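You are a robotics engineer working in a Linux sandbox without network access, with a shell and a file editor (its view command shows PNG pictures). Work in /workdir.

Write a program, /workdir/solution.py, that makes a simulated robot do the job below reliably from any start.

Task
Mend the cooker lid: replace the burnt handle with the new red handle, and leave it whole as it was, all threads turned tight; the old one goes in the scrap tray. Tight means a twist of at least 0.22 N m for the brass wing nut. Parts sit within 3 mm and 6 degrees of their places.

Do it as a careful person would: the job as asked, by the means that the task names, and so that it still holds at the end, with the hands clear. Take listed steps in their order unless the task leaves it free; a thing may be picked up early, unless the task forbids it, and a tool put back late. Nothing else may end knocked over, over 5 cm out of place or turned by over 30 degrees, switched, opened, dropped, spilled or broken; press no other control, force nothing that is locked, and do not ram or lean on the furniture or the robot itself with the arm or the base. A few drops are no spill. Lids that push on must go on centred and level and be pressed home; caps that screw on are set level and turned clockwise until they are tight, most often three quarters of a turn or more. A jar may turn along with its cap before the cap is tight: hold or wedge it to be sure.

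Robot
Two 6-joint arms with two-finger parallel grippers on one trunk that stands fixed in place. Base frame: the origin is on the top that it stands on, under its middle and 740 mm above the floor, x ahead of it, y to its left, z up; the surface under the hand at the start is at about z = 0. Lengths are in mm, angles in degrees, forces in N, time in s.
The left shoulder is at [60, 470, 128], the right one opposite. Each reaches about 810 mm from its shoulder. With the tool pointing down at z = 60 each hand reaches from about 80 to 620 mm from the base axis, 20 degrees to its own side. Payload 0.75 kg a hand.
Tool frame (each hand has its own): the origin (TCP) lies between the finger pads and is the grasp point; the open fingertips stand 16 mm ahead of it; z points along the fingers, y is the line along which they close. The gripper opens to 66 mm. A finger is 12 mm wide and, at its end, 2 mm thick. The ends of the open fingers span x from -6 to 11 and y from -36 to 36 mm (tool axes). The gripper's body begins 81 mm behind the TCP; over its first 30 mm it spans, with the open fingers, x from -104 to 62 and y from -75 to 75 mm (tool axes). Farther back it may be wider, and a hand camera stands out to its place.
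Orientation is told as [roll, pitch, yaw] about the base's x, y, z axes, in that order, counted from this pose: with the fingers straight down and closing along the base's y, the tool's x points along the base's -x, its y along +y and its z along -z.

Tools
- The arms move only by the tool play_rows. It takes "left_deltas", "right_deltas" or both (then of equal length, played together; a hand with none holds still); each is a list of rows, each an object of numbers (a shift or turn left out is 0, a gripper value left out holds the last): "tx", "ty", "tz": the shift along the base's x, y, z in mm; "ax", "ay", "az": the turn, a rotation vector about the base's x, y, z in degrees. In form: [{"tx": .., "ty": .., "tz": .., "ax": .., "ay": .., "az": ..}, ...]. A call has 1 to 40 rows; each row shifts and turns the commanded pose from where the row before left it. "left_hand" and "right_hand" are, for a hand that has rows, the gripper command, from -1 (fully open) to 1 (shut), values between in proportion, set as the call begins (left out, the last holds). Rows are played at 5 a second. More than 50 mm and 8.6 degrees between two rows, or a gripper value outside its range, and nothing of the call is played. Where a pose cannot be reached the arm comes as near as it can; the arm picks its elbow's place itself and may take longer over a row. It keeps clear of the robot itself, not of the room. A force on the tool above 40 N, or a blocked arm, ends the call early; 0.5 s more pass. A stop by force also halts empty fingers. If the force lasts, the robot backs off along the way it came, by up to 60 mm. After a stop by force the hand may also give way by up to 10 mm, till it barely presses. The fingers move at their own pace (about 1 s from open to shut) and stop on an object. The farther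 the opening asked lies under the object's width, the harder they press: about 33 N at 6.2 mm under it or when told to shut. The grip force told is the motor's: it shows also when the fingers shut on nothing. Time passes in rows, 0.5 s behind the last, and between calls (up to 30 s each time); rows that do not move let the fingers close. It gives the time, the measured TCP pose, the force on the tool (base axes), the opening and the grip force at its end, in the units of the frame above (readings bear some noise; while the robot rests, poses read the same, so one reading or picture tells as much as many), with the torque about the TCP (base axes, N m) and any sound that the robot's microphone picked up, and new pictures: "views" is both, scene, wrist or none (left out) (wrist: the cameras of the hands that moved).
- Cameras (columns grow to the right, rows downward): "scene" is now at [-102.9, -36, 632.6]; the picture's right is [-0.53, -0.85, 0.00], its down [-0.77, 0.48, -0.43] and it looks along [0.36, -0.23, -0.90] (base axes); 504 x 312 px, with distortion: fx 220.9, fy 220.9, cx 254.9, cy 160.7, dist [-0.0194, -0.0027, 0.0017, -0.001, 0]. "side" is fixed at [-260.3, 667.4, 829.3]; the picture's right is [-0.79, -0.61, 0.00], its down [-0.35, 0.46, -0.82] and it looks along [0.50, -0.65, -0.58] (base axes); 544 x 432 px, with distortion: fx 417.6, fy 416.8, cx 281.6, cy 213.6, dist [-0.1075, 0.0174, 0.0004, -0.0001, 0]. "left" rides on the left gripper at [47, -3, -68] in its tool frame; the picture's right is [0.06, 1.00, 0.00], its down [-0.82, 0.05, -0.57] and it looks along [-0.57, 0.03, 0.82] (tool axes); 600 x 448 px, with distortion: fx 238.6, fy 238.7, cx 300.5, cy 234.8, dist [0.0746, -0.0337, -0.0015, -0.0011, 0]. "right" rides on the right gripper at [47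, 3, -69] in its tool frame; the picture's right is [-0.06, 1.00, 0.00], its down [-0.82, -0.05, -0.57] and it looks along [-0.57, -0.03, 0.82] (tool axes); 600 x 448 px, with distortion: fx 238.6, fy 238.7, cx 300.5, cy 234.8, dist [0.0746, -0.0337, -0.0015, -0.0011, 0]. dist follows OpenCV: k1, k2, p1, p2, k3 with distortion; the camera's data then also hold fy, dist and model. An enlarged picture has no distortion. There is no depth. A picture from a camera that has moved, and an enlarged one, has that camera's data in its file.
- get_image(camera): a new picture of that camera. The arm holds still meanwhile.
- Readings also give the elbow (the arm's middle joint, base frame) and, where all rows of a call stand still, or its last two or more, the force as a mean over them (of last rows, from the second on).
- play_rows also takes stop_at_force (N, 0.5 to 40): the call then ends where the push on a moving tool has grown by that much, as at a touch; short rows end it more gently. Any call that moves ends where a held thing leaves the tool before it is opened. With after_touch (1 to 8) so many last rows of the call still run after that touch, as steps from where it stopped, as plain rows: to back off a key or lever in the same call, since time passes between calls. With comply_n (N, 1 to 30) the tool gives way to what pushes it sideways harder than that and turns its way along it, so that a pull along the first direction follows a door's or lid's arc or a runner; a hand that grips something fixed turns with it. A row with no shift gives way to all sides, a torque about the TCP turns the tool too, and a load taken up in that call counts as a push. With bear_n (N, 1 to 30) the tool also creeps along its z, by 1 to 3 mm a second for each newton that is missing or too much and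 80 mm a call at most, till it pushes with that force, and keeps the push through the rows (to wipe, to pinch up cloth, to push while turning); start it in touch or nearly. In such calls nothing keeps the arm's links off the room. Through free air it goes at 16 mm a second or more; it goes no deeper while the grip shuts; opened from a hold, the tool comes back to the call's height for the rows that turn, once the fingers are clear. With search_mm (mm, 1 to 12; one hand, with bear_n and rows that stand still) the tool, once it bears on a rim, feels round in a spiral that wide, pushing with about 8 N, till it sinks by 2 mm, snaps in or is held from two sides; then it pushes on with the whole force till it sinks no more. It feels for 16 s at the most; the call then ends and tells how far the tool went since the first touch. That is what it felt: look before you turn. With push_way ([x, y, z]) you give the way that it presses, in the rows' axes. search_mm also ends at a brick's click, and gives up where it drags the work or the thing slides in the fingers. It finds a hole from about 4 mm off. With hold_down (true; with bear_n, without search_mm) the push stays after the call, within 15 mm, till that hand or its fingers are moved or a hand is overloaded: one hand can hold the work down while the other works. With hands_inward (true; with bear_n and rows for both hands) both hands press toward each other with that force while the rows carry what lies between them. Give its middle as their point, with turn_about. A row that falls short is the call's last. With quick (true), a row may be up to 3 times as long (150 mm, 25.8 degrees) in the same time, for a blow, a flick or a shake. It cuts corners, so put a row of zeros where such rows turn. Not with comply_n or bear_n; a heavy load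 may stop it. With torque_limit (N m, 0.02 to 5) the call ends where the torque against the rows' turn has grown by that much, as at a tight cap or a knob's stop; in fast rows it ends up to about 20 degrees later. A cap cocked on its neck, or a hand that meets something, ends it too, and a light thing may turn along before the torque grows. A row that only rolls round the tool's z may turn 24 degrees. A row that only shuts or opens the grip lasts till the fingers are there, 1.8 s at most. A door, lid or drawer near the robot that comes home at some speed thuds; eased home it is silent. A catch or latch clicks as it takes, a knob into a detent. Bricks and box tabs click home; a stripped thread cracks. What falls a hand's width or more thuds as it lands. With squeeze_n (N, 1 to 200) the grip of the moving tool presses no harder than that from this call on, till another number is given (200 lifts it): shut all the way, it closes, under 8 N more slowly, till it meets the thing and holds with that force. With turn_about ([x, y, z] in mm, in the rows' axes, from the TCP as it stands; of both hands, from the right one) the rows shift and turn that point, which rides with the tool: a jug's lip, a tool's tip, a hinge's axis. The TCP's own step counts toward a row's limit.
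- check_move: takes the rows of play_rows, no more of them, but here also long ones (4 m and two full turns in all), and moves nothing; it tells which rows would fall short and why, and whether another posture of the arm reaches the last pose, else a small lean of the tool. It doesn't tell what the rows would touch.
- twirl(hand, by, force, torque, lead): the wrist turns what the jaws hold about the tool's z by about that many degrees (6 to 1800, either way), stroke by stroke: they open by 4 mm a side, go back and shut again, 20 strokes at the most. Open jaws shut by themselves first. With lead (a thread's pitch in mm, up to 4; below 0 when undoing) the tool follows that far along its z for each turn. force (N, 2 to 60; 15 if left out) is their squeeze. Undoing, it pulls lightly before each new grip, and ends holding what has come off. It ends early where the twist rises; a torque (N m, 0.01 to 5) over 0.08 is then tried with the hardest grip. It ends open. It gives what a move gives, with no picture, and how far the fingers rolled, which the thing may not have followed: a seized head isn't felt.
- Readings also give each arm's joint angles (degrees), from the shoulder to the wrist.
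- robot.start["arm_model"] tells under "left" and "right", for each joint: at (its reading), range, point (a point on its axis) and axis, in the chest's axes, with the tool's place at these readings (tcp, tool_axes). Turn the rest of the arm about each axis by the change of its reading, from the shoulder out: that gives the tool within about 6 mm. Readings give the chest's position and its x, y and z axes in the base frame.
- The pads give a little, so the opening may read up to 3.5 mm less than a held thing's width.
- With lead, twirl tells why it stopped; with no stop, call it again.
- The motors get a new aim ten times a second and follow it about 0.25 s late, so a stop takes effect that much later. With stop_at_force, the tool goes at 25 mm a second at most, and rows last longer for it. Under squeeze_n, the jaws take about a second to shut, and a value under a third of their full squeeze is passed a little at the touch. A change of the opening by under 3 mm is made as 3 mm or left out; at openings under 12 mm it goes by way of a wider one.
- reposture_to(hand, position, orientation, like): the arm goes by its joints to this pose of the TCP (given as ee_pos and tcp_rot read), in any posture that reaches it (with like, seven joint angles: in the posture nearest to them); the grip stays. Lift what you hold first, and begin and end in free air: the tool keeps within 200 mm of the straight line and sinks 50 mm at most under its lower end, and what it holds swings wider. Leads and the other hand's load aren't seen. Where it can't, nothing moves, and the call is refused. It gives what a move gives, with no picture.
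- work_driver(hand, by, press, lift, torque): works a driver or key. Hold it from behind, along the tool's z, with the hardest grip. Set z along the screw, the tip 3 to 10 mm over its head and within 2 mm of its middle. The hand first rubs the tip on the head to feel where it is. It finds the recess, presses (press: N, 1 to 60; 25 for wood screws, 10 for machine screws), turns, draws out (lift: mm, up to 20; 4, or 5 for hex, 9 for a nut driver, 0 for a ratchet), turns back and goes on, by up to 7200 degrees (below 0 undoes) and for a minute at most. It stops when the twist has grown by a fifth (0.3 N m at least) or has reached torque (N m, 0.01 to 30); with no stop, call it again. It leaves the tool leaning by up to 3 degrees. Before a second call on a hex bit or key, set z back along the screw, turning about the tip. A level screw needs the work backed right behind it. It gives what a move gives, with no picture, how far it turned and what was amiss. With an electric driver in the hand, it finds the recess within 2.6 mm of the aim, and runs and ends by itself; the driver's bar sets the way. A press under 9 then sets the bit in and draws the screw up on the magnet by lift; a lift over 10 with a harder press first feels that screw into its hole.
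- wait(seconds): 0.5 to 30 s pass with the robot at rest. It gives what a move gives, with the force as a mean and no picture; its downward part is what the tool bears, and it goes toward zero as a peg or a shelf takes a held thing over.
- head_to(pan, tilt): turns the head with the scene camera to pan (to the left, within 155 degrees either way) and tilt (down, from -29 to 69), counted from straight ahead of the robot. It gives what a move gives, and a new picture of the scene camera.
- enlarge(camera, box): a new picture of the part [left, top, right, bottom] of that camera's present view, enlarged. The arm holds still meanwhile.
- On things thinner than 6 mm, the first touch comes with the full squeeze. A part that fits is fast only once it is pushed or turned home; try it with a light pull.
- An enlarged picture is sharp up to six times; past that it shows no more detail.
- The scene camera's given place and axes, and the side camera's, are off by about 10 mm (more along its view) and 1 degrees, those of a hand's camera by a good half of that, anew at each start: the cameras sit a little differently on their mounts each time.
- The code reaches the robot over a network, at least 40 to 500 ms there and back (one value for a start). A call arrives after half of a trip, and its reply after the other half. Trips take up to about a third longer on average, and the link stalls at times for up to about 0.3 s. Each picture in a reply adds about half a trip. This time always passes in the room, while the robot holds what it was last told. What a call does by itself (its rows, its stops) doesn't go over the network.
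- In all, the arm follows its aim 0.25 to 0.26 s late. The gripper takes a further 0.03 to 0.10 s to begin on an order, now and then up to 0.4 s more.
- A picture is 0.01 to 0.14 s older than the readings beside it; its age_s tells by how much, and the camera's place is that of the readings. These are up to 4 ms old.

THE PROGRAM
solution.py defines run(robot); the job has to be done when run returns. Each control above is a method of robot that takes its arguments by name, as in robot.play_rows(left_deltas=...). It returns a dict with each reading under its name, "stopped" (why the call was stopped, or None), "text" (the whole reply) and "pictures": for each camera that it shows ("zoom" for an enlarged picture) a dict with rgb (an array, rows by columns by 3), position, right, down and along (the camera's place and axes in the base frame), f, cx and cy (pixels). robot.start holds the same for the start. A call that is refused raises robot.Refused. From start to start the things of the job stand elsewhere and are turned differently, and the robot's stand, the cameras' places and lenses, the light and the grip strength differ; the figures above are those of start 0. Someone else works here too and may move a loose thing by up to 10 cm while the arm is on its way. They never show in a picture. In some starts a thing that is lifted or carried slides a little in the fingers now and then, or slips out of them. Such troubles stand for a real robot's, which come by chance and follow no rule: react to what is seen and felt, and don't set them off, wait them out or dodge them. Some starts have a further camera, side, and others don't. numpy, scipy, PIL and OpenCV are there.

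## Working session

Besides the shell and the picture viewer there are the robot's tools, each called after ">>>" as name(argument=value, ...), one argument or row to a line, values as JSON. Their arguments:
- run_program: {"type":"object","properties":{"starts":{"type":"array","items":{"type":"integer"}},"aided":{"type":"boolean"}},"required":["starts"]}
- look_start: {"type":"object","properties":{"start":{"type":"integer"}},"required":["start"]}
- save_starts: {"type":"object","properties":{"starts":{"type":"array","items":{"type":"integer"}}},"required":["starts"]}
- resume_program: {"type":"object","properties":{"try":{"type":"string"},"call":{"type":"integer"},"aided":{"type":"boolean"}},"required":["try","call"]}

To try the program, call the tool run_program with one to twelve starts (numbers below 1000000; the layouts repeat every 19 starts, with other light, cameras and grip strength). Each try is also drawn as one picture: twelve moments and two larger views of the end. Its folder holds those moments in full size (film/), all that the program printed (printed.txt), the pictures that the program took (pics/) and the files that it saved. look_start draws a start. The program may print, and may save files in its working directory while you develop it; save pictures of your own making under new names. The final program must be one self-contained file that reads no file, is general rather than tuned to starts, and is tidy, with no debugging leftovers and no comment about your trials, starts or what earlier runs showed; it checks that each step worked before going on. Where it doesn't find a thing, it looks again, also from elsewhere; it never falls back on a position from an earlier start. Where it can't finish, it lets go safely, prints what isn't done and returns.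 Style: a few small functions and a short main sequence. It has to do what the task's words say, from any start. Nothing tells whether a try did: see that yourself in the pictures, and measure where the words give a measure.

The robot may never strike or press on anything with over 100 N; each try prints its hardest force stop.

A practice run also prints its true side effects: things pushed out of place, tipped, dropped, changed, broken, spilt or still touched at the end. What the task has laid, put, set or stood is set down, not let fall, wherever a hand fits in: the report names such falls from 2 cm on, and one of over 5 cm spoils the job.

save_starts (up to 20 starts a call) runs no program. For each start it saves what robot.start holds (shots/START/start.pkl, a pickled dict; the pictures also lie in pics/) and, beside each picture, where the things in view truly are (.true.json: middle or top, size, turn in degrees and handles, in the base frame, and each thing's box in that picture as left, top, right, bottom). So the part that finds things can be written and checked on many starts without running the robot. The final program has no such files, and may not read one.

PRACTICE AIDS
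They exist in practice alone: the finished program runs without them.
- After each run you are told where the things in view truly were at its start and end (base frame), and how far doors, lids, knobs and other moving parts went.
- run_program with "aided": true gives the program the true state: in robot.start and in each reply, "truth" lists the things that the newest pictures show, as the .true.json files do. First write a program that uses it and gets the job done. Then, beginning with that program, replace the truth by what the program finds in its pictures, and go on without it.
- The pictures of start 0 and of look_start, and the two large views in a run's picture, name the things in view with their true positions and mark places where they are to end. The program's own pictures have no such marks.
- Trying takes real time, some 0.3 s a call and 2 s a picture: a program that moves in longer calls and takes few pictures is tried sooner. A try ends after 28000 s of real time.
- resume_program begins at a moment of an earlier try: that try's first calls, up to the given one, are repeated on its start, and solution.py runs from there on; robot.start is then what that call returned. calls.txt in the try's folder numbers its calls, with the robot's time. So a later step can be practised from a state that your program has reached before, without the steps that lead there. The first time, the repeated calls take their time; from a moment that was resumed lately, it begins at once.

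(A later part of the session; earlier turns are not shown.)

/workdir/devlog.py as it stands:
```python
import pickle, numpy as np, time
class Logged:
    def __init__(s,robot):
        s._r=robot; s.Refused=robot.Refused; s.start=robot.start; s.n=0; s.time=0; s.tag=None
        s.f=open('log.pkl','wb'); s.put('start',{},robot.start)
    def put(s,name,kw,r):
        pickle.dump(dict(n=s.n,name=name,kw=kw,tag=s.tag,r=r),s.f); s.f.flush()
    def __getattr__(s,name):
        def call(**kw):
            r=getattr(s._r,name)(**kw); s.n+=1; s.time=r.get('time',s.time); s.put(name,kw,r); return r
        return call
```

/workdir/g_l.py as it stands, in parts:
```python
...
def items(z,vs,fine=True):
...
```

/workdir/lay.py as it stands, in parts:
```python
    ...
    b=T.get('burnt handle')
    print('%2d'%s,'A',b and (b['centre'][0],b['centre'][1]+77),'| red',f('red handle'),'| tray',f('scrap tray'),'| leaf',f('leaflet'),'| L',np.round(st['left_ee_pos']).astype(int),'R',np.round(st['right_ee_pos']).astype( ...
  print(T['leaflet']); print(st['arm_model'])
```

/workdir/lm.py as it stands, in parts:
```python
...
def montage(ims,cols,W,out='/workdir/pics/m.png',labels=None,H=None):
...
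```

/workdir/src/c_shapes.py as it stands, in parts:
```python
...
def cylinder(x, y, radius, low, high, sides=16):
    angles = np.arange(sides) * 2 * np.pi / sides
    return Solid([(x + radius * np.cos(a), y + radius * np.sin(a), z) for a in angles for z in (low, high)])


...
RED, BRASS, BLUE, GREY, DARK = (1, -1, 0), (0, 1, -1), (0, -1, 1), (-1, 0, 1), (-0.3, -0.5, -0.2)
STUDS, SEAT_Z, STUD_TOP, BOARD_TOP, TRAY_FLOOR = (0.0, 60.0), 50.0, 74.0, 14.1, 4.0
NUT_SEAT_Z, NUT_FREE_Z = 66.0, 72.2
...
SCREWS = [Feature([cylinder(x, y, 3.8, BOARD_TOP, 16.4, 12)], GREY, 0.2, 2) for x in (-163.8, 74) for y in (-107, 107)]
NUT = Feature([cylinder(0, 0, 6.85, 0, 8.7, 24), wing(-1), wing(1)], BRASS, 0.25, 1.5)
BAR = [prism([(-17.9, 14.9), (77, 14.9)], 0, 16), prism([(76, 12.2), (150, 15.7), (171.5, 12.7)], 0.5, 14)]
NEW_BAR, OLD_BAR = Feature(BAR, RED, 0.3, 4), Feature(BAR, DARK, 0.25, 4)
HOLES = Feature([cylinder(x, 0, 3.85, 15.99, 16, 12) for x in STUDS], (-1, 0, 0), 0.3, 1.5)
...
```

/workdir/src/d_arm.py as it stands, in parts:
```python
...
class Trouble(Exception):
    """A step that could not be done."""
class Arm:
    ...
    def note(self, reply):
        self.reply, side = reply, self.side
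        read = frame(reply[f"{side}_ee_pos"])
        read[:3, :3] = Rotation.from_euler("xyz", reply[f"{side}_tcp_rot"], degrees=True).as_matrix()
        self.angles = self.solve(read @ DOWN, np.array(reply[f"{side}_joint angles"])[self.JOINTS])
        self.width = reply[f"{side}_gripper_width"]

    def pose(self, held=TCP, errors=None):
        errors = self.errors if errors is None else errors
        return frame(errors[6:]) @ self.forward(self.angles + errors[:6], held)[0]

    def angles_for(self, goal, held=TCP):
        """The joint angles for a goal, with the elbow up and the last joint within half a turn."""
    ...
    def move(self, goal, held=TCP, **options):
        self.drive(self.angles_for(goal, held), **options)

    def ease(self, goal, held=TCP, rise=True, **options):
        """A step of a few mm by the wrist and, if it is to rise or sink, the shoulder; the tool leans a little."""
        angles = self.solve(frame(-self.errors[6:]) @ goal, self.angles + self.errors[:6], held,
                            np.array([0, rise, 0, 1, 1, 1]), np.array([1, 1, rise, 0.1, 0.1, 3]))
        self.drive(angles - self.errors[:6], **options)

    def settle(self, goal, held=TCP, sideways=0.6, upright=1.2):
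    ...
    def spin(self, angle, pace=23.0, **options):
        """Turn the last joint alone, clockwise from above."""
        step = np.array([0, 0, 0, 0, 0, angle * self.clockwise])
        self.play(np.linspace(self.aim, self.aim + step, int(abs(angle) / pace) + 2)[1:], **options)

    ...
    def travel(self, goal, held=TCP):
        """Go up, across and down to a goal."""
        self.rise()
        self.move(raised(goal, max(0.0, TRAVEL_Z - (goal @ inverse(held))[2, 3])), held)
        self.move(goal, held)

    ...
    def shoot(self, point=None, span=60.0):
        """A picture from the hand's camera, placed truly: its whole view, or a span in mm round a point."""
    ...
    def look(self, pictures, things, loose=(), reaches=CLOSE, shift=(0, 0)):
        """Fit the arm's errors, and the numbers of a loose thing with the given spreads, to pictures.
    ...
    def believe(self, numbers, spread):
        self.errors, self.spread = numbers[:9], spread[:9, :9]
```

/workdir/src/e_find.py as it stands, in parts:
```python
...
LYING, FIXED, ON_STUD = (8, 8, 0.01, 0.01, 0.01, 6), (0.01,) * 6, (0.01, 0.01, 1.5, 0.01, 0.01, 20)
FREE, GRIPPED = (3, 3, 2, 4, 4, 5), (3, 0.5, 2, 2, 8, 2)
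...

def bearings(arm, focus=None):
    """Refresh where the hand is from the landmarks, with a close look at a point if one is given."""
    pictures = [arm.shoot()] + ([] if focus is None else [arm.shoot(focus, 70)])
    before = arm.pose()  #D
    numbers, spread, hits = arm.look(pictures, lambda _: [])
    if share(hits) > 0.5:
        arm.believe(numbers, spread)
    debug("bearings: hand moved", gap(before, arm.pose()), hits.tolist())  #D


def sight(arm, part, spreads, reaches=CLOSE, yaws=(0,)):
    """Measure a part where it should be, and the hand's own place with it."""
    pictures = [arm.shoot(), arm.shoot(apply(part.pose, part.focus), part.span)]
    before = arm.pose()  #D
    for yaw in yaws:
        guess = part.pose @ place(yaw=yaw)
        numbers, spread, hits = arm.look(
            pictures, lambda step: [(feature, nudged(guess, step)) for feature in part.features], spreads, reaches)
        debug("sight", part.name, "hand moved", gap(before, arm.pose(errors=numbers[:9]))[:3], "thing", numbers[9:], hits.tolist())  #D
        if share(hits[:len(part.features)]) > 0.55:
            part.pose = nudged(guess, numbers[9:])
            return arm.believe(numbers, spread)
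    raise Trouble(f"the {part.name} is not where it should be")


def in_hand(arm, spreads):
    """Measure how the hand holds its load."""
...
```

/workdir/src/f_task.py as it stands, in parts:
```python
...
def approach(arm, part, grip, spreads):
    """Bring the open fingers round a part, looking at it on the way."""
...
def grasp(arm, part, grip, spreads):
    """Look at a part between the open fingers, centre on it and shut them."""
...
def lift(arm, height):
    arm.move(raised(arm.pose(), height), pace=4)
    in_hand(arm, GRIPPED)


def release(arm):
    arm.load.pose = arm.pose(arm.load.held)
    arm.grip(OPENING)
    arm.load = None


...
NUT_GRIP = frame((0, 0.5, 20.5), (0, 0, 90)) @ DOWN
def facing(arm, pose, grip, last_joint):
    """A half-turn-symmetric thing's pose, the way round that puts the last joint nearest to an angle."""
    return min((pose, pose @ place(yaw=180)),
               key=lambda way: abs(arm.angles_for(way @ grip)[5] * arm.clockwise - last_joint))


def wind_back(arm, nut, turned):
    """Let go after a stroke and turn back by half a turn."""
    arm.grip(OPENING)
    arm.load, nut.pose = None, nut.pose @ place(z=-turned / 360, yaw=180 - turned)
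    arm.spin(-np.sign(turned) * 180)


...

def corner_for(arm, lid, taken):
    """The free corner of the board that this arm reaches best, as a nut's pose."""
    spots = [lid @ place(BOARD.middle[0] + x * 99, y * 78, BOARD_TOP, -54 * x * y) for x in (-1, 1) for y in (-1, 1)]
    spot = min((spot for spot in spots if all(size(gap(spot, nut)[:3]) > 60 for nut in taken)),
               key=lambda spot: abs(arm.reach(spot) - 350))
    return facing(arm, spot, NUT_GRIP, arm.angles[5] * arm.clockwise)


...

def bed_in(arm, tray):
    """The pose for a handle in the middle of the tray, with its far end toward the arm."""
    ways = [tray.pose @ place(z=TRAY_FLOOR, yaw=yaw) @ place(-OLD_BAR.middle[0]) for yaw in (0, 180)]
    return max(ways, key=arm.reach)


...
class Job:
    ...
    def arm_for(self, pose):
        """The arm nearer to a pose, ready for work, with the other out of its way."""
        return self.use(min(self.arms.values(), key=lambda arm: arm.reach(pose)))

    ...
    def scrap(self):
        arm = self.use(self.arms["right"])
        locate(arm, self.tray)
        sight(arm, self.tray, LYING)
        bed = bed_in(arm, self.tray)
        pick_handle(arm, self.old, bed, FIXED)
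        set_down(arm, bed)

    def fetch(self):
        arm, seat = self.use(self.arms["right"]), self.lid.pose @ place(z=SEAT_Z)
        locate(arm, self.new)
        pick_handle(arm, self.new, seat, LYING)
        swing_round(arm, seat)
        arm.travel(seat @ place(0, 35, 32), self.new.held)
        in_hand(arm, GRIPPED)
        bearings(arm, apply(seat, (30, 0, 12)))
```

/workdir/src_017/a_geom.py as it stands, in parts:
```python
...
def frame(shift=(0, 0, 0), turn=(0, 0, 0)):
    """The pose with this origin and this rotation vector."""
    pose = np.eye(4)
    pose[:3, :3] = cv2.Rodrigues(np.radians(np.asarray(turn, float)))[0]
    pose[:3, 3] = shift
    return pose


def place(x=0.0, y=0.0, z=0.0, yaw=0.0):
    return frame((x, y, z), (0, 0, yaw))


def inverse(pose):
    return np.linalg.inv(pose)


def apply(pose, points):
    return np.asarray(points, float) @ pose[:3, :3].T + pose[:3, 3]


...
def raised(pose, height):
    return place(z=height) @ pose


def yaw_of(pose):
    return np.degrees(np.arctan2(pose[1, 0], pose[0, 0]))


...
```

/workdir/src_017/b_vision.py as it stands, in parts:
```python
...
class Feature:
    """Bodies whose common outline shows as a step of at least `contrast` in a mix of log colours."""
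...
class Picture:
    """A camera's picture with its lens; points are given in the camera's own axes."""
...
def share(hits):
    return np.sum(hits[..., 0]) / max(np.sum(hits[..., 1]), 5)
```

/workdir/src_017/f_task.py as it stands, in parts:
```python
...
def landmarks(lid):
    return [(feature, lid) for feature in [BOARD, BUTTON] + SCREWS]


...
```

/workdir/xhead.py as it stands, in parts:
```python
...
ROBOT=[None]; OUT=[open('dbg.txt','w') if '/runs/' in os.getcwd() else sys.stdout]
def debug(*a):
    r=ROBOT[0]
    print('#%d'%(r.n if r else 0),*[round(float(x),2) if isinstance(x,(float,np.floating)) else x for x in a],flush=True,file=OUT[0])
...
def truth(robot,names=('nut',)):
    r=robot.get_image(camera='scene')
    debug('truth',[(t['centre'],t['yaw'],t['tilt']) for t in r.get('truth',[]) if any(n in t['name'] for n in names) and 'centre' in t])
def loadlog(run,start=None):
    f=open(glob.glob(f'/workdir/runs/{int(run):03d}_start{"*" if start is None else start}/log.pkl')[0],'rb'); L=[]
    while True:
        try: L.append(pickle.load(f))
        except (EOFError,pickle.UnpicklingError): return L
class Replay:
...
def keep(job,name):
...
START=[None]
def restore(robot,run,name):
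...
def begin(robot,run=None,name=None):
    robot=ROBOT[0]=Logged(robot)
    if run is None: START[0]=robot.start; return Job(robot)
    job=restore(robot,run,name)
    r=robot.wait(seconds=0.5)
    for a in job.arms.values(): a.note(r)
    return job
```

>>> run_program(
  starts=[0,7,16,17],
  aided=true,
)

```text
start 0: the program crashed; ended at 535 s after 322 calls; force stops 0; side effects: none; picture: runs/018_start0/film.png
truly, at the start (base frame, mm): red handle middle [64.0, -147.0, 8.0], turned -57.0 degrees; brass wing nut middle [250.0, -75.0, 76.0], turned -90.0 degrees; brass wing nut middle [250.0, -135.0, 76.0], turned -90.0 degrees; burnt handle middle [250.0, -152.0, 58.0], turned -90.0 degrees; scrap top [331.0, -407.0, 4.0], turned -81.0 degrees; scrap tray middle [331.0, -407.0, 15.0], turned -81.0 degrees
truly, at the end (base frame, mm): red handle middle [64.0, -147.0, 8.0], turned -57.0 degrees; brass wing nut middle [329.0, -128.0, 24.0], turned 36.0 degrees; brass wing nut middle [173.0, -129.0, 24.0], turned 144.0 degrees; burnt handle middle [333.0, -403.0, 12.0], turned -81.0 degrees; scrap top [331.0, -407.0, 4.0], turned -81.0 degrees; scrap tray middle [331.0, -407.0, 15.0], turned -81.0 degrees
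Traceback (most recent call last):
  File "solution.py", line 6, in run
    job.scrap(); keep(job,'S')
    ~~~~~~~~~^^
  File "/workdir/src/f_task.py", line 194, in scrap
    set_down(arm, bed)
    ~~~~~~~~^^^^^^^^^^
  File "/workdir/src/f_task.py", line 46, in set_down
    sight(arm, part, FREE)
    ~~~~~^^^^^^^^^^^^^^^^^
  File "/workdir/src/e_find.py", line 124, in sight
    raise Trouble(f"the {part.name} is not where it should be")
<run_path>.Trouble: the burnt handle is not where it should be

start 7: the program crashed; ended at 712 s after 356 calls; force stops 0; side effects: none; picture: runs/018_start7/film.png
truly, at the start (base frame, mm): red handle middle [148.0, -13.0, 8.0], turned 55.0 degrees; brass wing nut middle [350.0, 175.0, 76.0], turned -90.0 degrees; brass wing nut middle [350.0, 115.0, 76.0], turned -90.0 degrees; burnt handle middle [350.0, 98.0, 58.0], turned -90.0 degrees; scrap top [479.0, -93.0, 4.0], turned -99.0 degrees; scrap tray middle [479.0, -93.0, 15.0], turned -99.0 degrees; leaflet middle [621.0, 276.0, 133.0], turned -100.0 degrees
truly, at the end (base frame, mm): red handle middle [148.0, -13.0, 8.0], turned 55.0 degrees; brass wing nut middle [428.0, 322.0, 24.0], turned 143.0 degrees; brass wing nut middle [270.0, 321.0, 24.0], turned -145.0 degrees; burnt handle middle [480.0, -95.0, 12.0], turned -100.0 degrees; scrap top [478.0, -94.0, 4.0], turned -99.0 degrees; scrap tray middle [478.0, -94.0, 15.0], turned -99.0 degrees; leaflet middle [621.0, 276.0, 133.0], turned -100.0 degrees
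Traceback (most recent call last):
  File "solution.py", line 6, in run
    job.scrap(); keep(job,'S')
    ~~~~~~~~~^^
  File "/workdir/src/f_task.py", line 194, in scrap
    set_down(arm, bed)
    ~~~~~~~~^^^^^^^^^^
  File "/workdir/src/f_task.py", line 46, in set_down
    sight(arm, part, FREE)
    ~~~~~^^^^^^^^^^^^^^^^^
  File "/workdir/src/e_find.py", line 124, in sight
    raise Trouble(f"the {part.name} is not where it should be")
<run_path>.Trouble: the burnt handle is not where it should be

start 16: the program crashed; ended at 534 s after 324 calls; force stops 0; side effects: none; picture: runs/018_start16/film.png
truly, at the start (base frame, mm): red handle middle [143.0, -164.0, 8.0], turned 110.0 degrees; brass wing nut middle [350.0, 25.0, 76.0], turned -90.0 degrees; brass wing nut middle [350.0, -35.0, 76.0], turned -90.0 degrees; burnt handle middle [350.0, -52.0, 58.0], turned -90.0 degrees; scrap top [293.0, -283.0, 4.0], turned -84.0 degrees; scrap tray middle [293.0, -283.0, 15.0], turned -84.0 degrees; leaflet middle [624.0, 30.0, 133.0], turned -96.0 degrees
truly, at the end (base frame, mm): red handle middle [143.0, -164.0, 8.0], turned 110.0 degrees; brass wing nut middle [270.0, 169.0, 24.0], turned 35.0 degrees; brass wing nut middle [273.0, -29.0, 24.0], turned 144.0 degrees; burnt handle middle [296.0, -284.0, 12.0], turned -84.0 degrees; scrap top [294.0, -283.0, 4.0], turned -84.0 degrees; scrap tray middle [294.0, -283.0, 15.0], turned -84.0 degrees; leaflet middle [624.0, 30.0, 133.0], turned -96.0 degrees
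Traceback (most recent call last):
  File "solution.py", line 6, in run
    job.scrap(); keep(job,'S')
    ~~~~~~~~~^^
  File "/workdir/src/f_task.py", line 194, in scrap
    set_down(arm, bed)
    ~~~~~~~~^^^^^^^^^^
  File "/workdir/src/f_task.py", line 46, in set_down
    sight(arm, part, FREE)
    ~~~~~^^^^^^^^^^^^^^^^^
  File "/workdir/src/e_find.py", line 124, in sight
    raise Trouble(f"the {part.name} is not where it should be")
<run_path>.Trouble: the burnt handle is not where it should be

start 17: the program ran to its end; ended at 671 s after 365 calls; force stops 0; side effects: pc handle is still touched; picture: runs/018_start17/film.png
truly, at the start (base frame, mm): red handle middle [229.0, -234.0, 8.0], turned 54.0 degrees; brass wing nut middle [300.0, 75.0, 76.0], turned -90.0 degrees; brass wing nut middle [300.0, 15.0, 76.0], turned -90.0 degrees; burnt handle middle [300.0, -2.0, 58.0], turned -90.0 degrees; scrap top [449.0, -236.0, 4.0], turned -103.0 degrees; scrap tray middle [449.0, -236.0, 15.0], turned -103.0 degrees; leaflet middle [556.0, 139.0, 133.0], turned -94.0 degrees
truly, at the end (base frame, mm): red handle middle [334.0, -2.0, 87.0], turned -90.0 degrees; brass wing nut middle [377.0, 217.0, 24.0], turned 145.0 degrees; brass wing nut middle [221.0, 220.0, 24.0], turned 36.0 degrees; burnt handle middle [450.0, -236.0, 12.0], turned -103.0 degrees; scrap top [449.0, -236.0, 4.0], turned -103.0 degrees; leaflet middle [556.0, 139.0, 133.0], turned -94.0 degrees; scrap tray middle [449.0, -236.0, 15.0], turned -103.0 degrees
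```

```bash
cd /workdir; for s in 0 7 16 17; do echo == $s; awk '/KEPT A/{f=1} f' runs/018_start$s/dbg.txt | cut -c1-190 | sed 's/, \[0, 0\]//g'; done
```

```text
== 0
#281 KEPT A call 281 t 491.3
#285 locate scrap tray 0.98 [ 324.04 -381.8     0.  ] 100.05
#287 sight scrap tray hand moved [-1.44  0.15 -0.6 ] thing [-1.86 -0.31 -0.    0.    0.    0.11] [[172, 186], [15, 34], [0, 14]]
#287 grip (75, 0) 0.0
#292 sight burnt handle hand moved [ 2.13 -0.56  1.1 ] thing [-0. -0. -0. -0. -0.  0.] [[160, 161], [67, 91], [32, 36], [9, 14], [14, 14], [15, 20]]
#294 settled 2 [-0.54 -0.79 -0.19 -1.1  -0.61  0.03]
#297 sight burnt handle hand moved [-0.46  0.44  0.72] thing [ 0.  0. -0.  0.  0. -0.] [[151, 159], [62, 108], [29, 36], [21, 28], [15, 16], [16, 20]]
#300 settled 3 [-0.67 -0.36 -0.15  0.29  0.86  0.54]
#301 gripped burnt handle 50.0 width 29.2 [ 0.24 -0.12  0.47 -0.41 -0.76 -0.83]
#304 in hand burnt handle 29.2 [-1.32 -0.31 -0.68  0.54  0.31  0.37] [[73, 83], [61, 73]]
#309 in hand burnt handle 29.2 [ 0.19 -0.03  3.08  0.03 -0.92  0.5 ] [[41, 81], [36, 70]]
#310 bearings: hand moved [-2.3  -1.9  -3.08 -0.24  0.58 -0.01] [[22, 32], [14, 14]]
#319 settled 7 [-0.8  -0.4  -0.91 -0.1  -0.24  0.33]
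#322 sight burnt handle hand moved [ 0.75 -0.19 -0.03] thing [-0.33 -1.17 -0.45 -2.08  1.16  0.31] [[80, 159], [22, 22], [14, 14]]
== 7
#301 KEPT A call 301 t 629.1
#310 calibrated right [  6.59   1.92 -10.65   0.39  -0.21  -0.24] [[74, 117], [78, 117], [45, 98], [74, 101]]
#313 lock on (0, 0) [[76, 99], [18, 18], [4, 14], [0, 14], [10, 14], [8, 14]] [ -1.02  -1.12   0.39   0.35   0.2    0.14   4.95 -10.09   1.67]
#316 locate scrap tray 1.0 [ 494.83 -114.6     0.  ] 79.13
#318 sight scrap tray hand moved [-2.98  0.09 -0.99] thing [-4.52  1.27 -0.    0.    0.    0.49] [[158, 164], [48, 67], [18, 18], [18, 28]]
#318 grip (105, 25) 3.5
#323 sight burnt handle hand moved [ 3.29  0.27 -6.23] thing [-0. -0. -0. -0. -0.  0.] [[156, 173], [57, 98], [27, 36], [4, 22], [14, 14], [7, 14]]
#327 settled 4 [-0.93 -0.06 -1.32  0.52  0.09  0.28]
#330 sight burnt handle hand moved [-0.09  0.41  0.28] thing [-0.  0. -0. -0. -0.  0.] [[168, 175], [35, 89], [24, 36], [15, 28], [12, 14], [7, 14]]
#334 settled 4 [ 0.01 -0.46 -0.18  0.39 -0.11  0.08]
#335 gripped burnt handle 50.0 width 27.2 [ 0.37 -0.24  0.08 -0.48  0.11  0.02]
#338 in hand burnt handle 27.2 [-1.1  -0.39  0.19 -0.38  0.24  0.  ] [[91, 96], [72, 80]]
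#343 in hand burnt handle 27.2 [ 0.07 -0.11 -0.04 -0.5   0.11  0.24] [[56, 96], [34, 79]]
#344 bearings: hand moved [-1.28  0.08 -1.53 -0.14  0.18  0.15] [[27, 29], [1, 3]]
#353 settled 7 [-0.38 -0.19 -0.9  -0.01 -0.45  0.25]
#356 sight burnt handle hand moved [ 0.41 -0.05 -0.69] thing [-0.21 -0.99 -1.09  0.05  0.6  -0.03] [[84, 177], [49, 78], [1, 28], [11, 28]]
== 16
#285 KEPT A call 285 t 493.0
#291 locate scrap tray 1.0 [ 292.25 -293.52    0.  ] 95.07
#293 sight scrap tray hand moved [-0.29  0.41  1.65] thing [-0.5   0.05 -0.   -0.    0.    0.28] [[126, 132], [17, 19], [14, 14], [9, 14]]
#293 grip (75, 0) 0.0
#298 sight burnt handle hand moved [2.28 0.51 0.38] thing [-0. -0. -0. -0. -0. -0.] [[161, 161], [73, 87], [29, 30], [13, 14], [14, 14], [15, 16]]
#299 settled 1 [-0.33 -0.21  1.23  0.39 -1.25  0.08]
#302 sight burnt handle hand moved [0.39 0.26 0.55] thing [-0.  0.  0.  0.  0. -0.] [[158, 158], [77, 97], [31, 36], [19, 23], [14, 14], [14, 18]]
#302 settled 0 [-0.19  0.21 -0.94 -0.05  0.09 -0.49]
#303 gripped burnt handle 50.0 width 29.2 [ 0.26  0.77  1.24  0.13 -0.17  0.42]
#306 in hand burnt handle 29.2 [-1.68 -0.31 -0.76  0.07  0.14  0.14] [[71, 82], [64, 71]]
#311 in hand burnt handle 29.2 [ 0.04 -0.01 -0.   -0.04 -0.02  0.01] [[44, 82], [50, 71]]
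#312 bearings: hand moved [-2.05 -1.46 -1.28 -0.3   0.37  0.07] [[26, 36], [14, 14]]
#321 settled 7 [-0.94 -0.36 -1.09  0.71 -1.31  0.03]
#324 sight burnt handle hand moved [ 0.05 -0.08  0.2 ] thing [-0.1  -1.    0.18  0.09 -0.09  0.25] [[65, 156], [22, 28], [14, 14]]
== 17
#294 KEPT A call 294 t 566.7
#303 calibrated right [ 4.77 -2.03 -8.51  0.31  0.55  0.08] [[78, 117], [78, 117], [64, 107], [63, 78]]
#306 lock on (0, 0) [[74, 93], [18, 18], [3, 14], [1, 14], [14, 14]] [  0.45  -0.64   0.85   0.06   0.4   -2.31  12.51 -12.78  -0.67]
#309 locate scrap tray 1.0 [ 456.79 -249.32    0.  ] 76.94
#311 sight scrap tray hand moved [-1.79 -1.18  0.72] thing [-2.14  0.83 -0.   -0.    0.    0.61] [[146, 147], [25, 29], [14, 14]]
#311 grip (75, 0) 0.0
#316 sight burnt handle hand moved [ 0.68 -1.46 -2.61] thing [-0. -0. -0. -0. -0. -0.] [[160, 164], [65, 87], [28, 31], [5, 6], [6, 9], [14, 14], [12, 14]]
#318 settled 2 [-0.55 -0.02  3.31 -0.3  -0.48  0.13]
#321 sight burnt handle hand moved [-0.01  0.26  0.42] thing [ 0. -0. -0. -0.  0. -0.] [[158, 158], [72, 106], [30, 36], [8, 12], [9, 12], [15, 16], [12, 20]]
#322 settled 1 [-0.18  0.57  0.82 -0.    0.22 -0.17]
#323 gripped burnt handle 50.0 width 29.2 [ 0.48 -1.17 -2.23  0.   -0.32  0.26]
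#326 in hand burnt handle 29.2 [-0.65 -0.57  0.45  0.67  0.28  0.  ] [[69, 84], [58, 73]]
#331 in hand burnt handle 29.2 [ 0.09 -0.08 -0.16 -0.54  0.08 -0.  ] [[55, 84], [47, 72]]
#332 bearings: hand moved [0. 0. 0. 0. 0. 0.] [[0, 0]]
#334 settled 1 [-0.63 -0.63 -0.76 -0.07 -0.09 -0.1 ]
#337 sight burnt handle hand moved [ 1.32 -0.15  0.39] thing [ 0.23 -1.37 -0.   -0.13  1.54 -0.15] [[90, 156], [3, 14], [11, 11]]
#337 set down burnt handle [ 472.07 -174.23    4.26] -102.5 1.63
#338 KEPT S call 338 t 626.2
#342 locate red handle 1.0 [ 189.95 -309.63    0.  ] 54.09
#342 grip (75, 0) 0.0
#347 sight red handle hand moved [0.12 0.1  0.66] thing [-0.24  0.14 -0.    0.   -0.    0.18] [[142, 142], [84, 96]]
#348 settled 1 [ 0.86 -0.34 -1.49 -0.27  0.16 -0.12]
#351 sight red handle hand moved [-0.   -0.02  0.54] thing [ 0.01  0.05 -0.   -0.   -0.   -0.13] [[140, 141], [84, 96]]
#352 settled 1 [-0.18 -0.01  0.14 -0.25  0.02  0.04]
#353 gripped red handle -0.0 width 29.2 [ 0.58  0.2  -0.05  0.31 -0.1   0.06]
#356 in hand red handle 29.2 [-0.96  0.13 -0.07 -0.06  0.09  0.75] [[81, 83], [48, 48], [52, 56], [35, 48]]
#363 in hand red handle 29.2 [-0.07  0.02  0.16 -0.04 -0.09 -0.05] [[81, 83], [48, 48], [51, 56], [36, 48]]
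#365 bearings: hand moved [-1.33  0.03 -2.08 -0.13  0.13  0.2 ] [[38, 51], [3, 4], [10, 14], [14, 14]]
#365 KEPT F call 365 t 668.9
```

```bash
cd /workdir; cat > v.py <<'E'
import sys
exec(open('/workdir/xhead.py').read())
# v.py RUN START COLS WIDTH calls...
L=loadlog(sys.argv[1],sys.argv[2]); ims=[];lab=[]
for e in L:
    if str(e['n']) in sys.argv[5:]:
        for c,p in e['r'].get('pictures',{}).items(): ims.append((255*(p['rgb']/255)**0.8).astype(np.uint8)); lab.append(f"{e['n']} {c}")
montage(ims,int(sys.argv[3]),int(sys.argv[4]),labels=lab)
E
python3 v.py 18 17 2 600 335 362 364 365
```

```text
(no output)
```

View /workdir/pics/m.png

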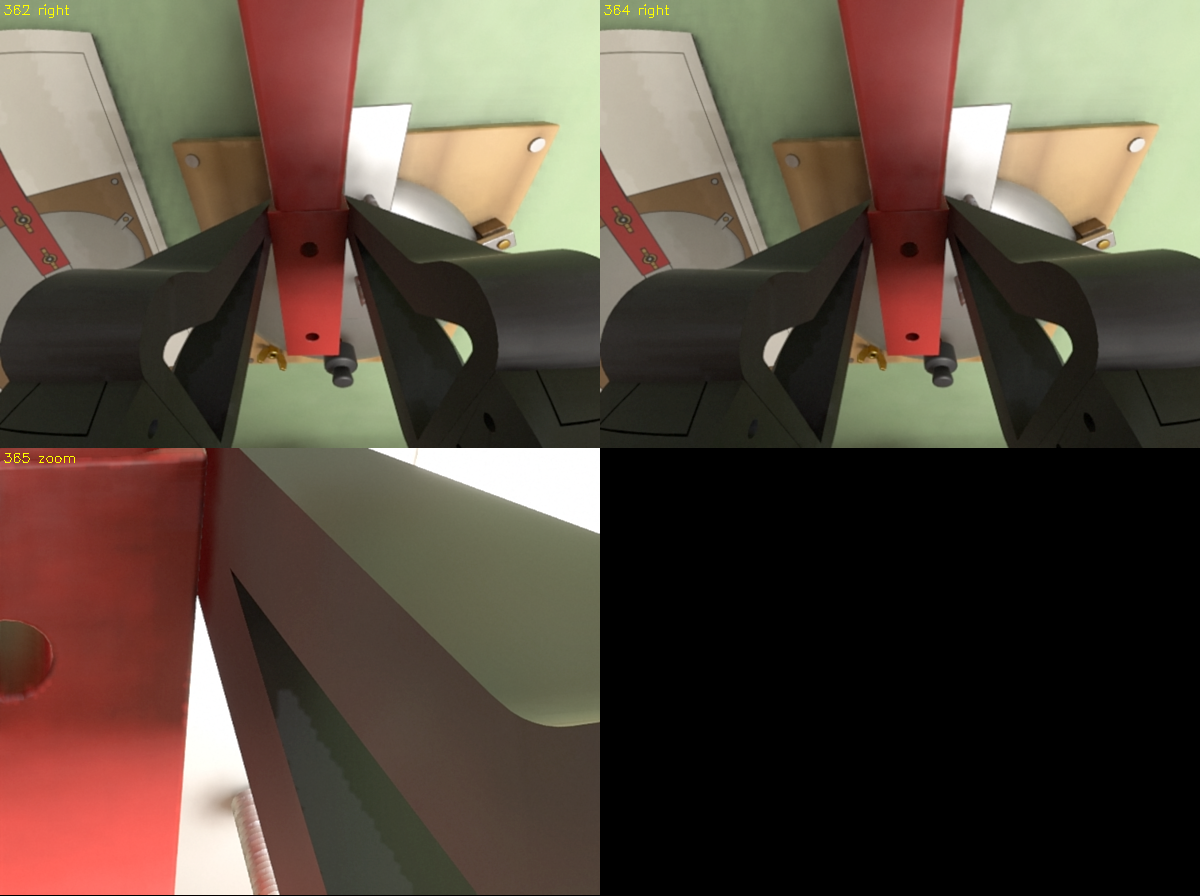

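```bash
cd /workdir; python3 - <<'E'
p='src/c_shapes.py'; s=open(p).read()
s=s.replace("Feature(BAR, DARK, 0.25, 4)","Feature(BAR, (0, 0, -1), 0.25, 4)")
s=s.replace("NUT = Feature(","STUD = Feature([cylinder(0, 0, 2.95, NUT_SEAT_Z + 1, STUD_TOP)], (-1, 1, 0), 0.25, 1)\nNUT = Feature(")
open(p,'w').write(s)
p='src/e_find.py'; s=open(p).read()
a=s.index('def bearings('); b=s.index('def sight(')
s=s[:a]+'''def bearings(arm, *spots):
    """Refresh where the hand is from the landmarks, with a close look at these spots."""
    pictures = [arm.shoot()] + [arm.shoot(spot, 40) for spot in spots]
    before = arm.pose()  #D
    numbers, spread, hits = arm.look(pictures, lambda _: [])
    if share(hits) > 0.5:
        arm.believe(numbers, spread)
    debug("bearings: hand moved", gap(before, arm.pose()), hits.tolist())  #D


'''+s[b:]
open(p,'w').write(s)
p='src/f_task.py'; s=open(p).read()
s=s.replace('''def bed_in(''','''def seat_handle(arm, seat):
    """Bring the holes of the held handle over the studs, feel them in and lower it to its seat."""
    handle, middle = arm.load, place(np.mean(STUDS))
    arm.travel(raised(seat, 34), handle.held)
    for shift in sorted(product((0, -1.8, 1.8), repeat=2), key=size):
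        goal = seat @ middle @ place(*shift)
        in_hand(arm, GRIPPED)
        for height in (30, 27):
            bearings(arm)
            arm.settle(raised(goal, height), handle.held @ middle, sideways=0.4)
        arm.ease(raised(goal, 19), handle.held @ middle, learn=False)
        in_hand(arm, GRIPPED)
        holes = apply(inverse(seat) @ arm.pose(handle.held), [(stud, 0, 0) for stud in STUDS])
        debug("holes", holes.ravel())  #D
        if holes[:, 2].max() < STUD_TOP - SEAT_Z - 1.7:
            break
        arm.move(raised(goal, 30), handle.held @ middle)
    else:
        raise Trouble("the red handle does not go onto the studs")
    for height in (10, 2, -3):
        arm.move(raised(seat @ middle, height), handle.held @ middle, pace=5, learn=False)
        debug("lowered", gap(seat @ middle, arm.pose(handle.held @ middle)), arm.reply["right_wrist_force"])  #D
    release(arm)
    sight(arm, handle, (1, 1, 3, 2, 2, 1))
    debug("seated", gap(seat, handle.pose))  #D
    arm.move(raised(arm.pose(), 50), pace=15)


def bed_in(''')
s=s.replace('''        arm.travel(seat @ place(0, 35, 32), self.new.held)
        in_hand(arm, GRIPPED)
        bearings(arm, apply(seat, (30, 0, 12)))
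''','''        seat_handle(arm, seat)
''')
s=s.replace('''def corner_for(''','''def start_thread(arm, stud):
    """Set the held nut on a stud and give it a first long turn."""
    nut = arm.load
    top = stud @ place(z=NUT_FREE_Z)
    top = top @ place(yaw=arm.angles_for(top @ NUT_GRIP)[5] * arm.clockwise + 160)
    arm.travel(raised(top, 14), nut.held)
    in_hand(arm, GRIPPED)
    held = frame(nut.held[:3, 3]) @ frame(-inverse(NUT_GRIP)[:3, 3]) @ inverse(NUT_GRIP)
    arm.landmarks.append((STUD, stud))
    for height in (10, 5):
        bearings(arm, top[:3, 3])
        arm.settle(raised(top, height), held, sideways=0.4)
    arm.landmarks.pop()
    arm.ease(raised(top, -4), held, learn=False)
    debug("on stud", gap(top, arm.pose(held)), arm.reply[arm.side + "_wrist_force"])  #D
    turned = 90 - arm.angles[5] * arm.clockwise
    arm.spin(turned)
    debug("turned", turned, gap(top, arm.pose(held)), arm.reply[arm.side + "_wrist_force"], arm.reply[arm.side + "_torque"])  #D
    nut.pose = stud @ place(z=NUT_FREE_Z, yaw=yaw_of(inverse(stud) @ arm.pose(nut.held)) + turned)
    arm.ease(raised(arm.pose(), 6), learn=False)
    debug("pulled", gap(top, arm.pose(held)), arm.reply[arm.side + "_wrist_force"])  #D
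    wind_back(arm, nut, turned)


def corner_for(''')
open(p,'w').write(s)
E
cat > solution.py <<'E'
exec(open('/workdir/xhead.py').read())
def run(robot):
    job=begin(robot,'018_start17','F'); robot=job.robot
    arm=job.active; seat=job.lid.pose@place(z=SEAT_Z)
    seat_handle(arm,seat); truth(robot,('red',)); keep(job,'H')
    nut=job.nuts[0]; stud=job.lid.pose
    arm=job.arm_for(stud); 
    nut.pose=facing(arm,place(*nut.pose[:2,3],BOARD_TOP,yaw_of(nut.pose)),NUT_GRIP,0)
    approach(arm,nut,NUT_GRIP,LYING); grasp(arm,nut,NUT_GRIP,LYING); lift(arm,20); keep(job,'N')
    start_thread(arm,stud); truth(robot)
    for i in range(14):
        grasp(arm,nut,NUT_GRIP,ON_STUD)
        if i==9: keep(job,'T')
        turned=90-arm.angles[5]*arm.clockwise
        arm.spin(turned,pace=12,torque_limit=0.15)
        debug('turned',turned,arm.angles[5],arm.reply[arm.side+'_torque'],arm.reply['stopped'])
        if arm.reply['stopped']: break
        wind_back(arm,nut,turned)
    truth(robot)
    for i in range(16):
        arm.spin(5)
        debug('more',arm.aim[5],arm.angles[5],arm.width,arm.reply[arm.side+'_torque'],arm.reply[arm.side+'_wrist_force'],arm.reply['stopped'],[l for l in arm.reply['text'].split('\n') if 'sound' in l or 'heard' in l])
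        if abs(arm.aim[5])>168: break
    truth(robot); print(arm.reply['text'])
E
cat > t6.py <<'E'
exec(open('/workdir/xhead.py').read())
for st in (0,7,16):
    L=loadlog(18,st); r=ROBOT[0]=Replay(L); job=restore(r,f'018_start{st}','A')
    for a in job.arms.values(): a.note([e['r'] for e in L[:r.n+1] if 'left_ee_pos' in e['r']][-1]); a.view=Picture([e['r']['pictures'][a.side] for e in L if a.side in e['r'].get('pictures',{})][-1])
    try: job.scrap()
    except Exception as e: print(repr(e))
E
python3 t6.py | grep -E "burnt|Error" | cut -c1-170
```

```text
#292 sight burnt handle hand moved [ 2.13 -0.56  1.1 ] thing [-0. -0. -0. -0. -0.  0.] [[161, 161], [67, 91], [32, 36], [0, 0], [9, 14], [14, 14], [15, 20]]
#297 sight burnt handle hand moved [-0.46  0.42  0.73] thing [ 0.  0. -0.  0.  0. -0.] [[151, 159], [63, 108], [28, 36], [0, 0], [21, 28], [15, 16], [16, 20]]
#301 gripped burnt handle 50.0 width 29.2 [ 0.24 -0.12  0.47 -0.41 -0.76 -0.83]
#304 in hand burnt handle 29.2 [-1.31 -0.31 -0.68  0.54  0.31  0.37] [[73, 83], [62, 73]]
#309 in hand burnt handle 29.2 [ 0.88 -0.01  3.12 -0.17 -1.2   0.5 ] [[71, 82], [62, 70]]
#322 sight burnt handle hand moved [ 0.67 -0.36  0.06] thing [ 0.11 -1.29 -0.84 -0.68 -0.56  0.11] [[135, 158], [22, 22], [0, 0], [0, 0], [0, 0], [0, 0], [14, 14]]
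#322 set down burnt handle [ 309.58 -308.02    3.88] -80.07 0.35
IndexError('list index out of range')
#323 sight burnt handle hand moved [ 3.29  0.27 -6.22] thing [-0. -0. -0. -0. -0.  0.] [[155, 173], [57, 98], [27, 36], [0, 0], [4, 22], [14, 14], [7, 14]]
#330 sight burnt handle hand moved [-0.09  0.41  0.27] thing [-0.  0. -0. -0. -0.  0.] [[166, 175], [34, 89], [24, 36], [0, 0], [15, 28], [12, 14], [7, 14]]
#335 gripped burnt handle 50.0 width 27.2 [ 0.37 -0.24  0.08 -0.48  0.11  0.02]
#338 in hand burnt handle 27.2 [-1.1  -0.39  0.19 -0.37  0.24 -0.01] [[91, 96], [72, 80]]
#343 in hand burnt handle 27.2 [ 0.11 -0.07 -0.08 -0.32  0.05  0.15] [[85, 96], [66, 79]]
#356 sight burnt handle hand moved [ 0.36 -0.07 -0.71] thing [-0.18 -0.87 -0.93  0.13  0.46 -0.03] [[168, 177], [49, 76], [0, 0], [0, 0], [1, 28], [0, 0], [11, 28]]
#356 set down burnt handle [504.35 -38.51   3.58] -100.64 0.7
IndexError('list index out of range')
#298 sight burnt handle hand moved [2.28 0.51 0.38] thing [-0. -0. -0. -0. -0. -0.] [[160, 161], [73, 87], [29, 30], [0, 0], [13, 14], [14, 14], [15, 16]]
#302 sight burnt handle hand moved [0.39 0.26 0.56] thing [-0.  0.  0.  0.  0. -0.] [[158, 158], [77, 97], [31, 36], [0, 0], [19, 23], [14, 14], [14, 18]]
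#303 gripped burnt handle 50.0 width 29.2 [ 0.26  0.77  1.24  0.13 -0.17  0.42]
#306 in hand burnt handle 29.2 [-1.67 -0.31 -0.77  0.07  0.14  0.14] [[72, 82], [64, 71]]
#311 in hand burnt handle 29.2 [ 0.04 -0.01 -0.05 -0.05  0.01 -0.02] [[76, 82], [68, 71]]
#324 sight burnt handle hand moved [0.   0.13 0.11] thing [ 0.24 -1.39  0.22  0.34 -1.35  0.23] [[151, 155], [22, 28], [0, 0], [0, 0], [0, 0], [14, 14], [0, 0]]
#324 set down burnt handle [ 285.72 -218.07    4.83] -84.42 0.4
IndexError('list index out of range')
```

>>> resume_program(
  try="018_start17",
  call=365,
  aided=true,
)

```text
start 17: the program crashed; ended at 766 s after 73 calls; force stops 0; side effects: none; picture: runs/019_start17/film.png
truly, at the start (base frame, mm): red handle middle [229.0, -234.0, 8.0], turned 54.0 degrees; brass wing nut middle [300.0, 75.0, 76.0], turned -90.0 degrees; brass wing nut middle [300.0, 15.0, 76.0], turned -90.0 degrees; burnt handle middle [300.0, -2.0, 58.0], turned -90.0 degrees; scrap top [449.0, -236.0, 4.0], turned -103.0 degrees; scrap tray middle [449.0, -236.0, 15.0], turned -103.0 degrees; leaflet middle [556.0, 139.0, 133.0], turned -94.0 degrees
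truly, at the end (base frame, mm): red handle middle [300.0, -1.0, 58.0], turned -90.0 degrees; brass wing nut middle [388.0, -37.0, 6.0], turned 10.0 degrees; brass wing nut middle [221.0, 220.0, 24.0], turned 36.0 degrees; burnt handle middle [450.0, -236.0, 12.0], turned -103.0 degrees; scrap top [449.0, -236.0, 4.0], turned -103.0 degrees; leaflet middle [556.0, 139.0, 133.0], turned -94.0 degrees; scrap tray middle [449.0, -236.0, 15.0], turned -103.0 degrees
Traceback (most recent call last):
  File "solution.py", line 12, in run
    grasp(arm,nut,NUT_GRIP,ON_STUD)
    ~~~~~^^^^^^^^^^^^^^^^^^^^^^^^^^
  File "/workdir/src/f_task.py", line 17, in grasp
    sight(arm, part, spreads)
    ~~~~~^^^^^^^^^^^^^^^^^^^^
  File "/workdir/src/e_find.py", line 124, in sight
    raise Trouble(f"the {part.name} is not where it should be")
<run_path>.Trouble: the wing nut is not where it should be
```

```bash
cd /workdir; cut -c1-210 runs/019_start17/dbg.txt | sed 's/, \[0, 0\]//g'; tail -25 runs/019_start17/calls.txt | cut -c1-150
```

```text
#371 in hand red handle 29.2 [-0.    0.    0.02  0.26 -0.01 -0.02] [[82, 83], [48, 48], [48, 56], [39, 48]]
#372 bearings: hand moved [-0.1  -0.18  0.08 -0.01 -0.06  0.03] [[43, 52], [13, 13], [14, 14], [14, 14]]
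#374 settled 2 [-0.22 -0.05  0.65 -0.09  0.5  -0.16]
#375 bearings: hand moved [ 0.07  0.08  0.08 -0.   -0.02 -0.02] [[44, 52], [12, 12], [14, 14], [14, 14]]
#379 settled 4 [-0.25 -0.14 -0.14  0.21  0.41 -0.05]
#382 in hand red handle 29.2 [-0.04  0.01  0.04  0.16 -0.02 -0.04] [[82, 83], [48, 48], [49, 56], [40, 48]]
#382 holes [-1.43 -0.71 20.23 58.57 -0.6  20.68]
#383 lowered [ 1.79  1.5  14.04  0.12 -0.28  0.06] [3.9, 5.7, 0.0]
#384 lowered [ 0.69  0.74  1.62 -0.08 -0.18  0.04] [1.4, 1.2, 0.8]
#385 lowered [ 0.68  1.59  0.63  0.42 -0.4   0.02] [4.0, 6.7, 0.1]
#388 sight red handle hand moved [ 0.21 -0.05 -0.19] thing [-1.21 -0.26 -1.11 -0.25  0.16  0.32] [[140, 140], [36, 96], [43, 61], [30, 36], [10, 16], [2, 3], [11, 14], [11, 14]]
#388 seated [-0.54  1.33 -0.27  0.17 -0.23  0.35]
#390 truth [([300.0, -1.0, 58.0], -90.0, 0)]
#390 KEPT H call 390 t 695.0
#398 sight wing nut hand moved [-0.31 -3.47  0.29] thing [-0.76 -1.   -0.    0.   -0.    0.  ] [[130, 156], [27, 51], [14, 14], [14, 14], [3, 14]]
#399 settled 1 [ 0.26 -0.49 -4.32 -0.43 -0.63  0.43]
#402 sight wing nut hand moved [-0.06 -0.3  -0.15] thing [ 0.2  -0.06 -0.    0.   -0.   -0.08] [[131, 158], [13, 48], [9, 14], [14, 14], [0, 14]]
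#404 settled 2 [ 0.49 -0.24 -1.36  0.4  -0.84 -0.3 ]
#405 gripped wing nut 14.1 width 34.3 [-0.09  0.74  1.55 -0.28  0.65  0.2 ]
#408 in hand wing nut 34.3 [-2.12 -0.49  1.16  0.56  0.12  0.18] [[72, 73], [63, 73]]
#408 KEPT N call 408 t 719.2
#413 in hand wing nut 34.3 [-0.07 -1.12 -0.16 -7.79  0.92  0.69] [[64, 71], [56, 71]]
#415 bearings: hand moved [-0.27  2.3   1.52 -0.08 -0.16  0.1 ] [[37, 43], [11, 11], [14, 14], [34, 44]]
#420 settled 5 [-0.27 -0.22  0.4  -1.13  0.31 -0.17]
#422 bearings: hand moved [ 0.09  0.39 -0.07  0.02 -0.01 -0.  ] [[34, 42], [9, 9], [14, 14], [24, 26]]
#430 settled 7 [-0.37  0.49  0.34 -1.4   0.07  0.03]
#431 on stud [ 0.93 -0.97  1.57  1.47  0.05 -0.03] [-1.9, 2.0, 9.1]
#432 turned 250.37 [  2.32  -4.18  -6.63   2.12  -1.88 110.29] [0.1, 1.9, 0.7] [-0.01, 0.0, -0.01]
#433 pulled [  1.76  -3.52   0.36   1.74  -1.59 110.19] [1.5, -2.6, -2.2]
#436 truth [([388.0, -37.0, 6.0], 10.0, 113), ([221.0, 220.0, 24.0], 36.0, 0)]
#438 sight wing nut hand moved [1.46 0.32 0.08] thing [0. 0. 0. 0. 0. 0.] [[0, 158], [36, 43], [18, 18]]
414 733.0 s get_image
415 733.5 s enlarge
416 734.7 s play_rows
417 735.9 s play_rows
418 737.0 s play_rows
419 738.0 s play_rows
420 739.0 s play_rows
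421 739.3 s get_image
422 739.8 s enlarge
423 741.0 s play_rows
424 742.0 s play_rows
425 743.1 s play_rows
426 744.1 s play_rows
427 745.1 s play_rows
428 746.1 s play_rows
429 747.1 s play_rows
430 748.2 s play_rows
431 749.3 s play_rows
432 756.7 s play_rows
433 757.7 s play_rows
434 759.0 s play_rows
435 764.6 s play_rows
436 765.0 s get_image
437 765.4 s get_image
438 765.9 s enlarge
```

```bash
cd /workdir; python3 v.py 19 17 3 420 402 408 412 413 415 422
```

```text
(no output)
```

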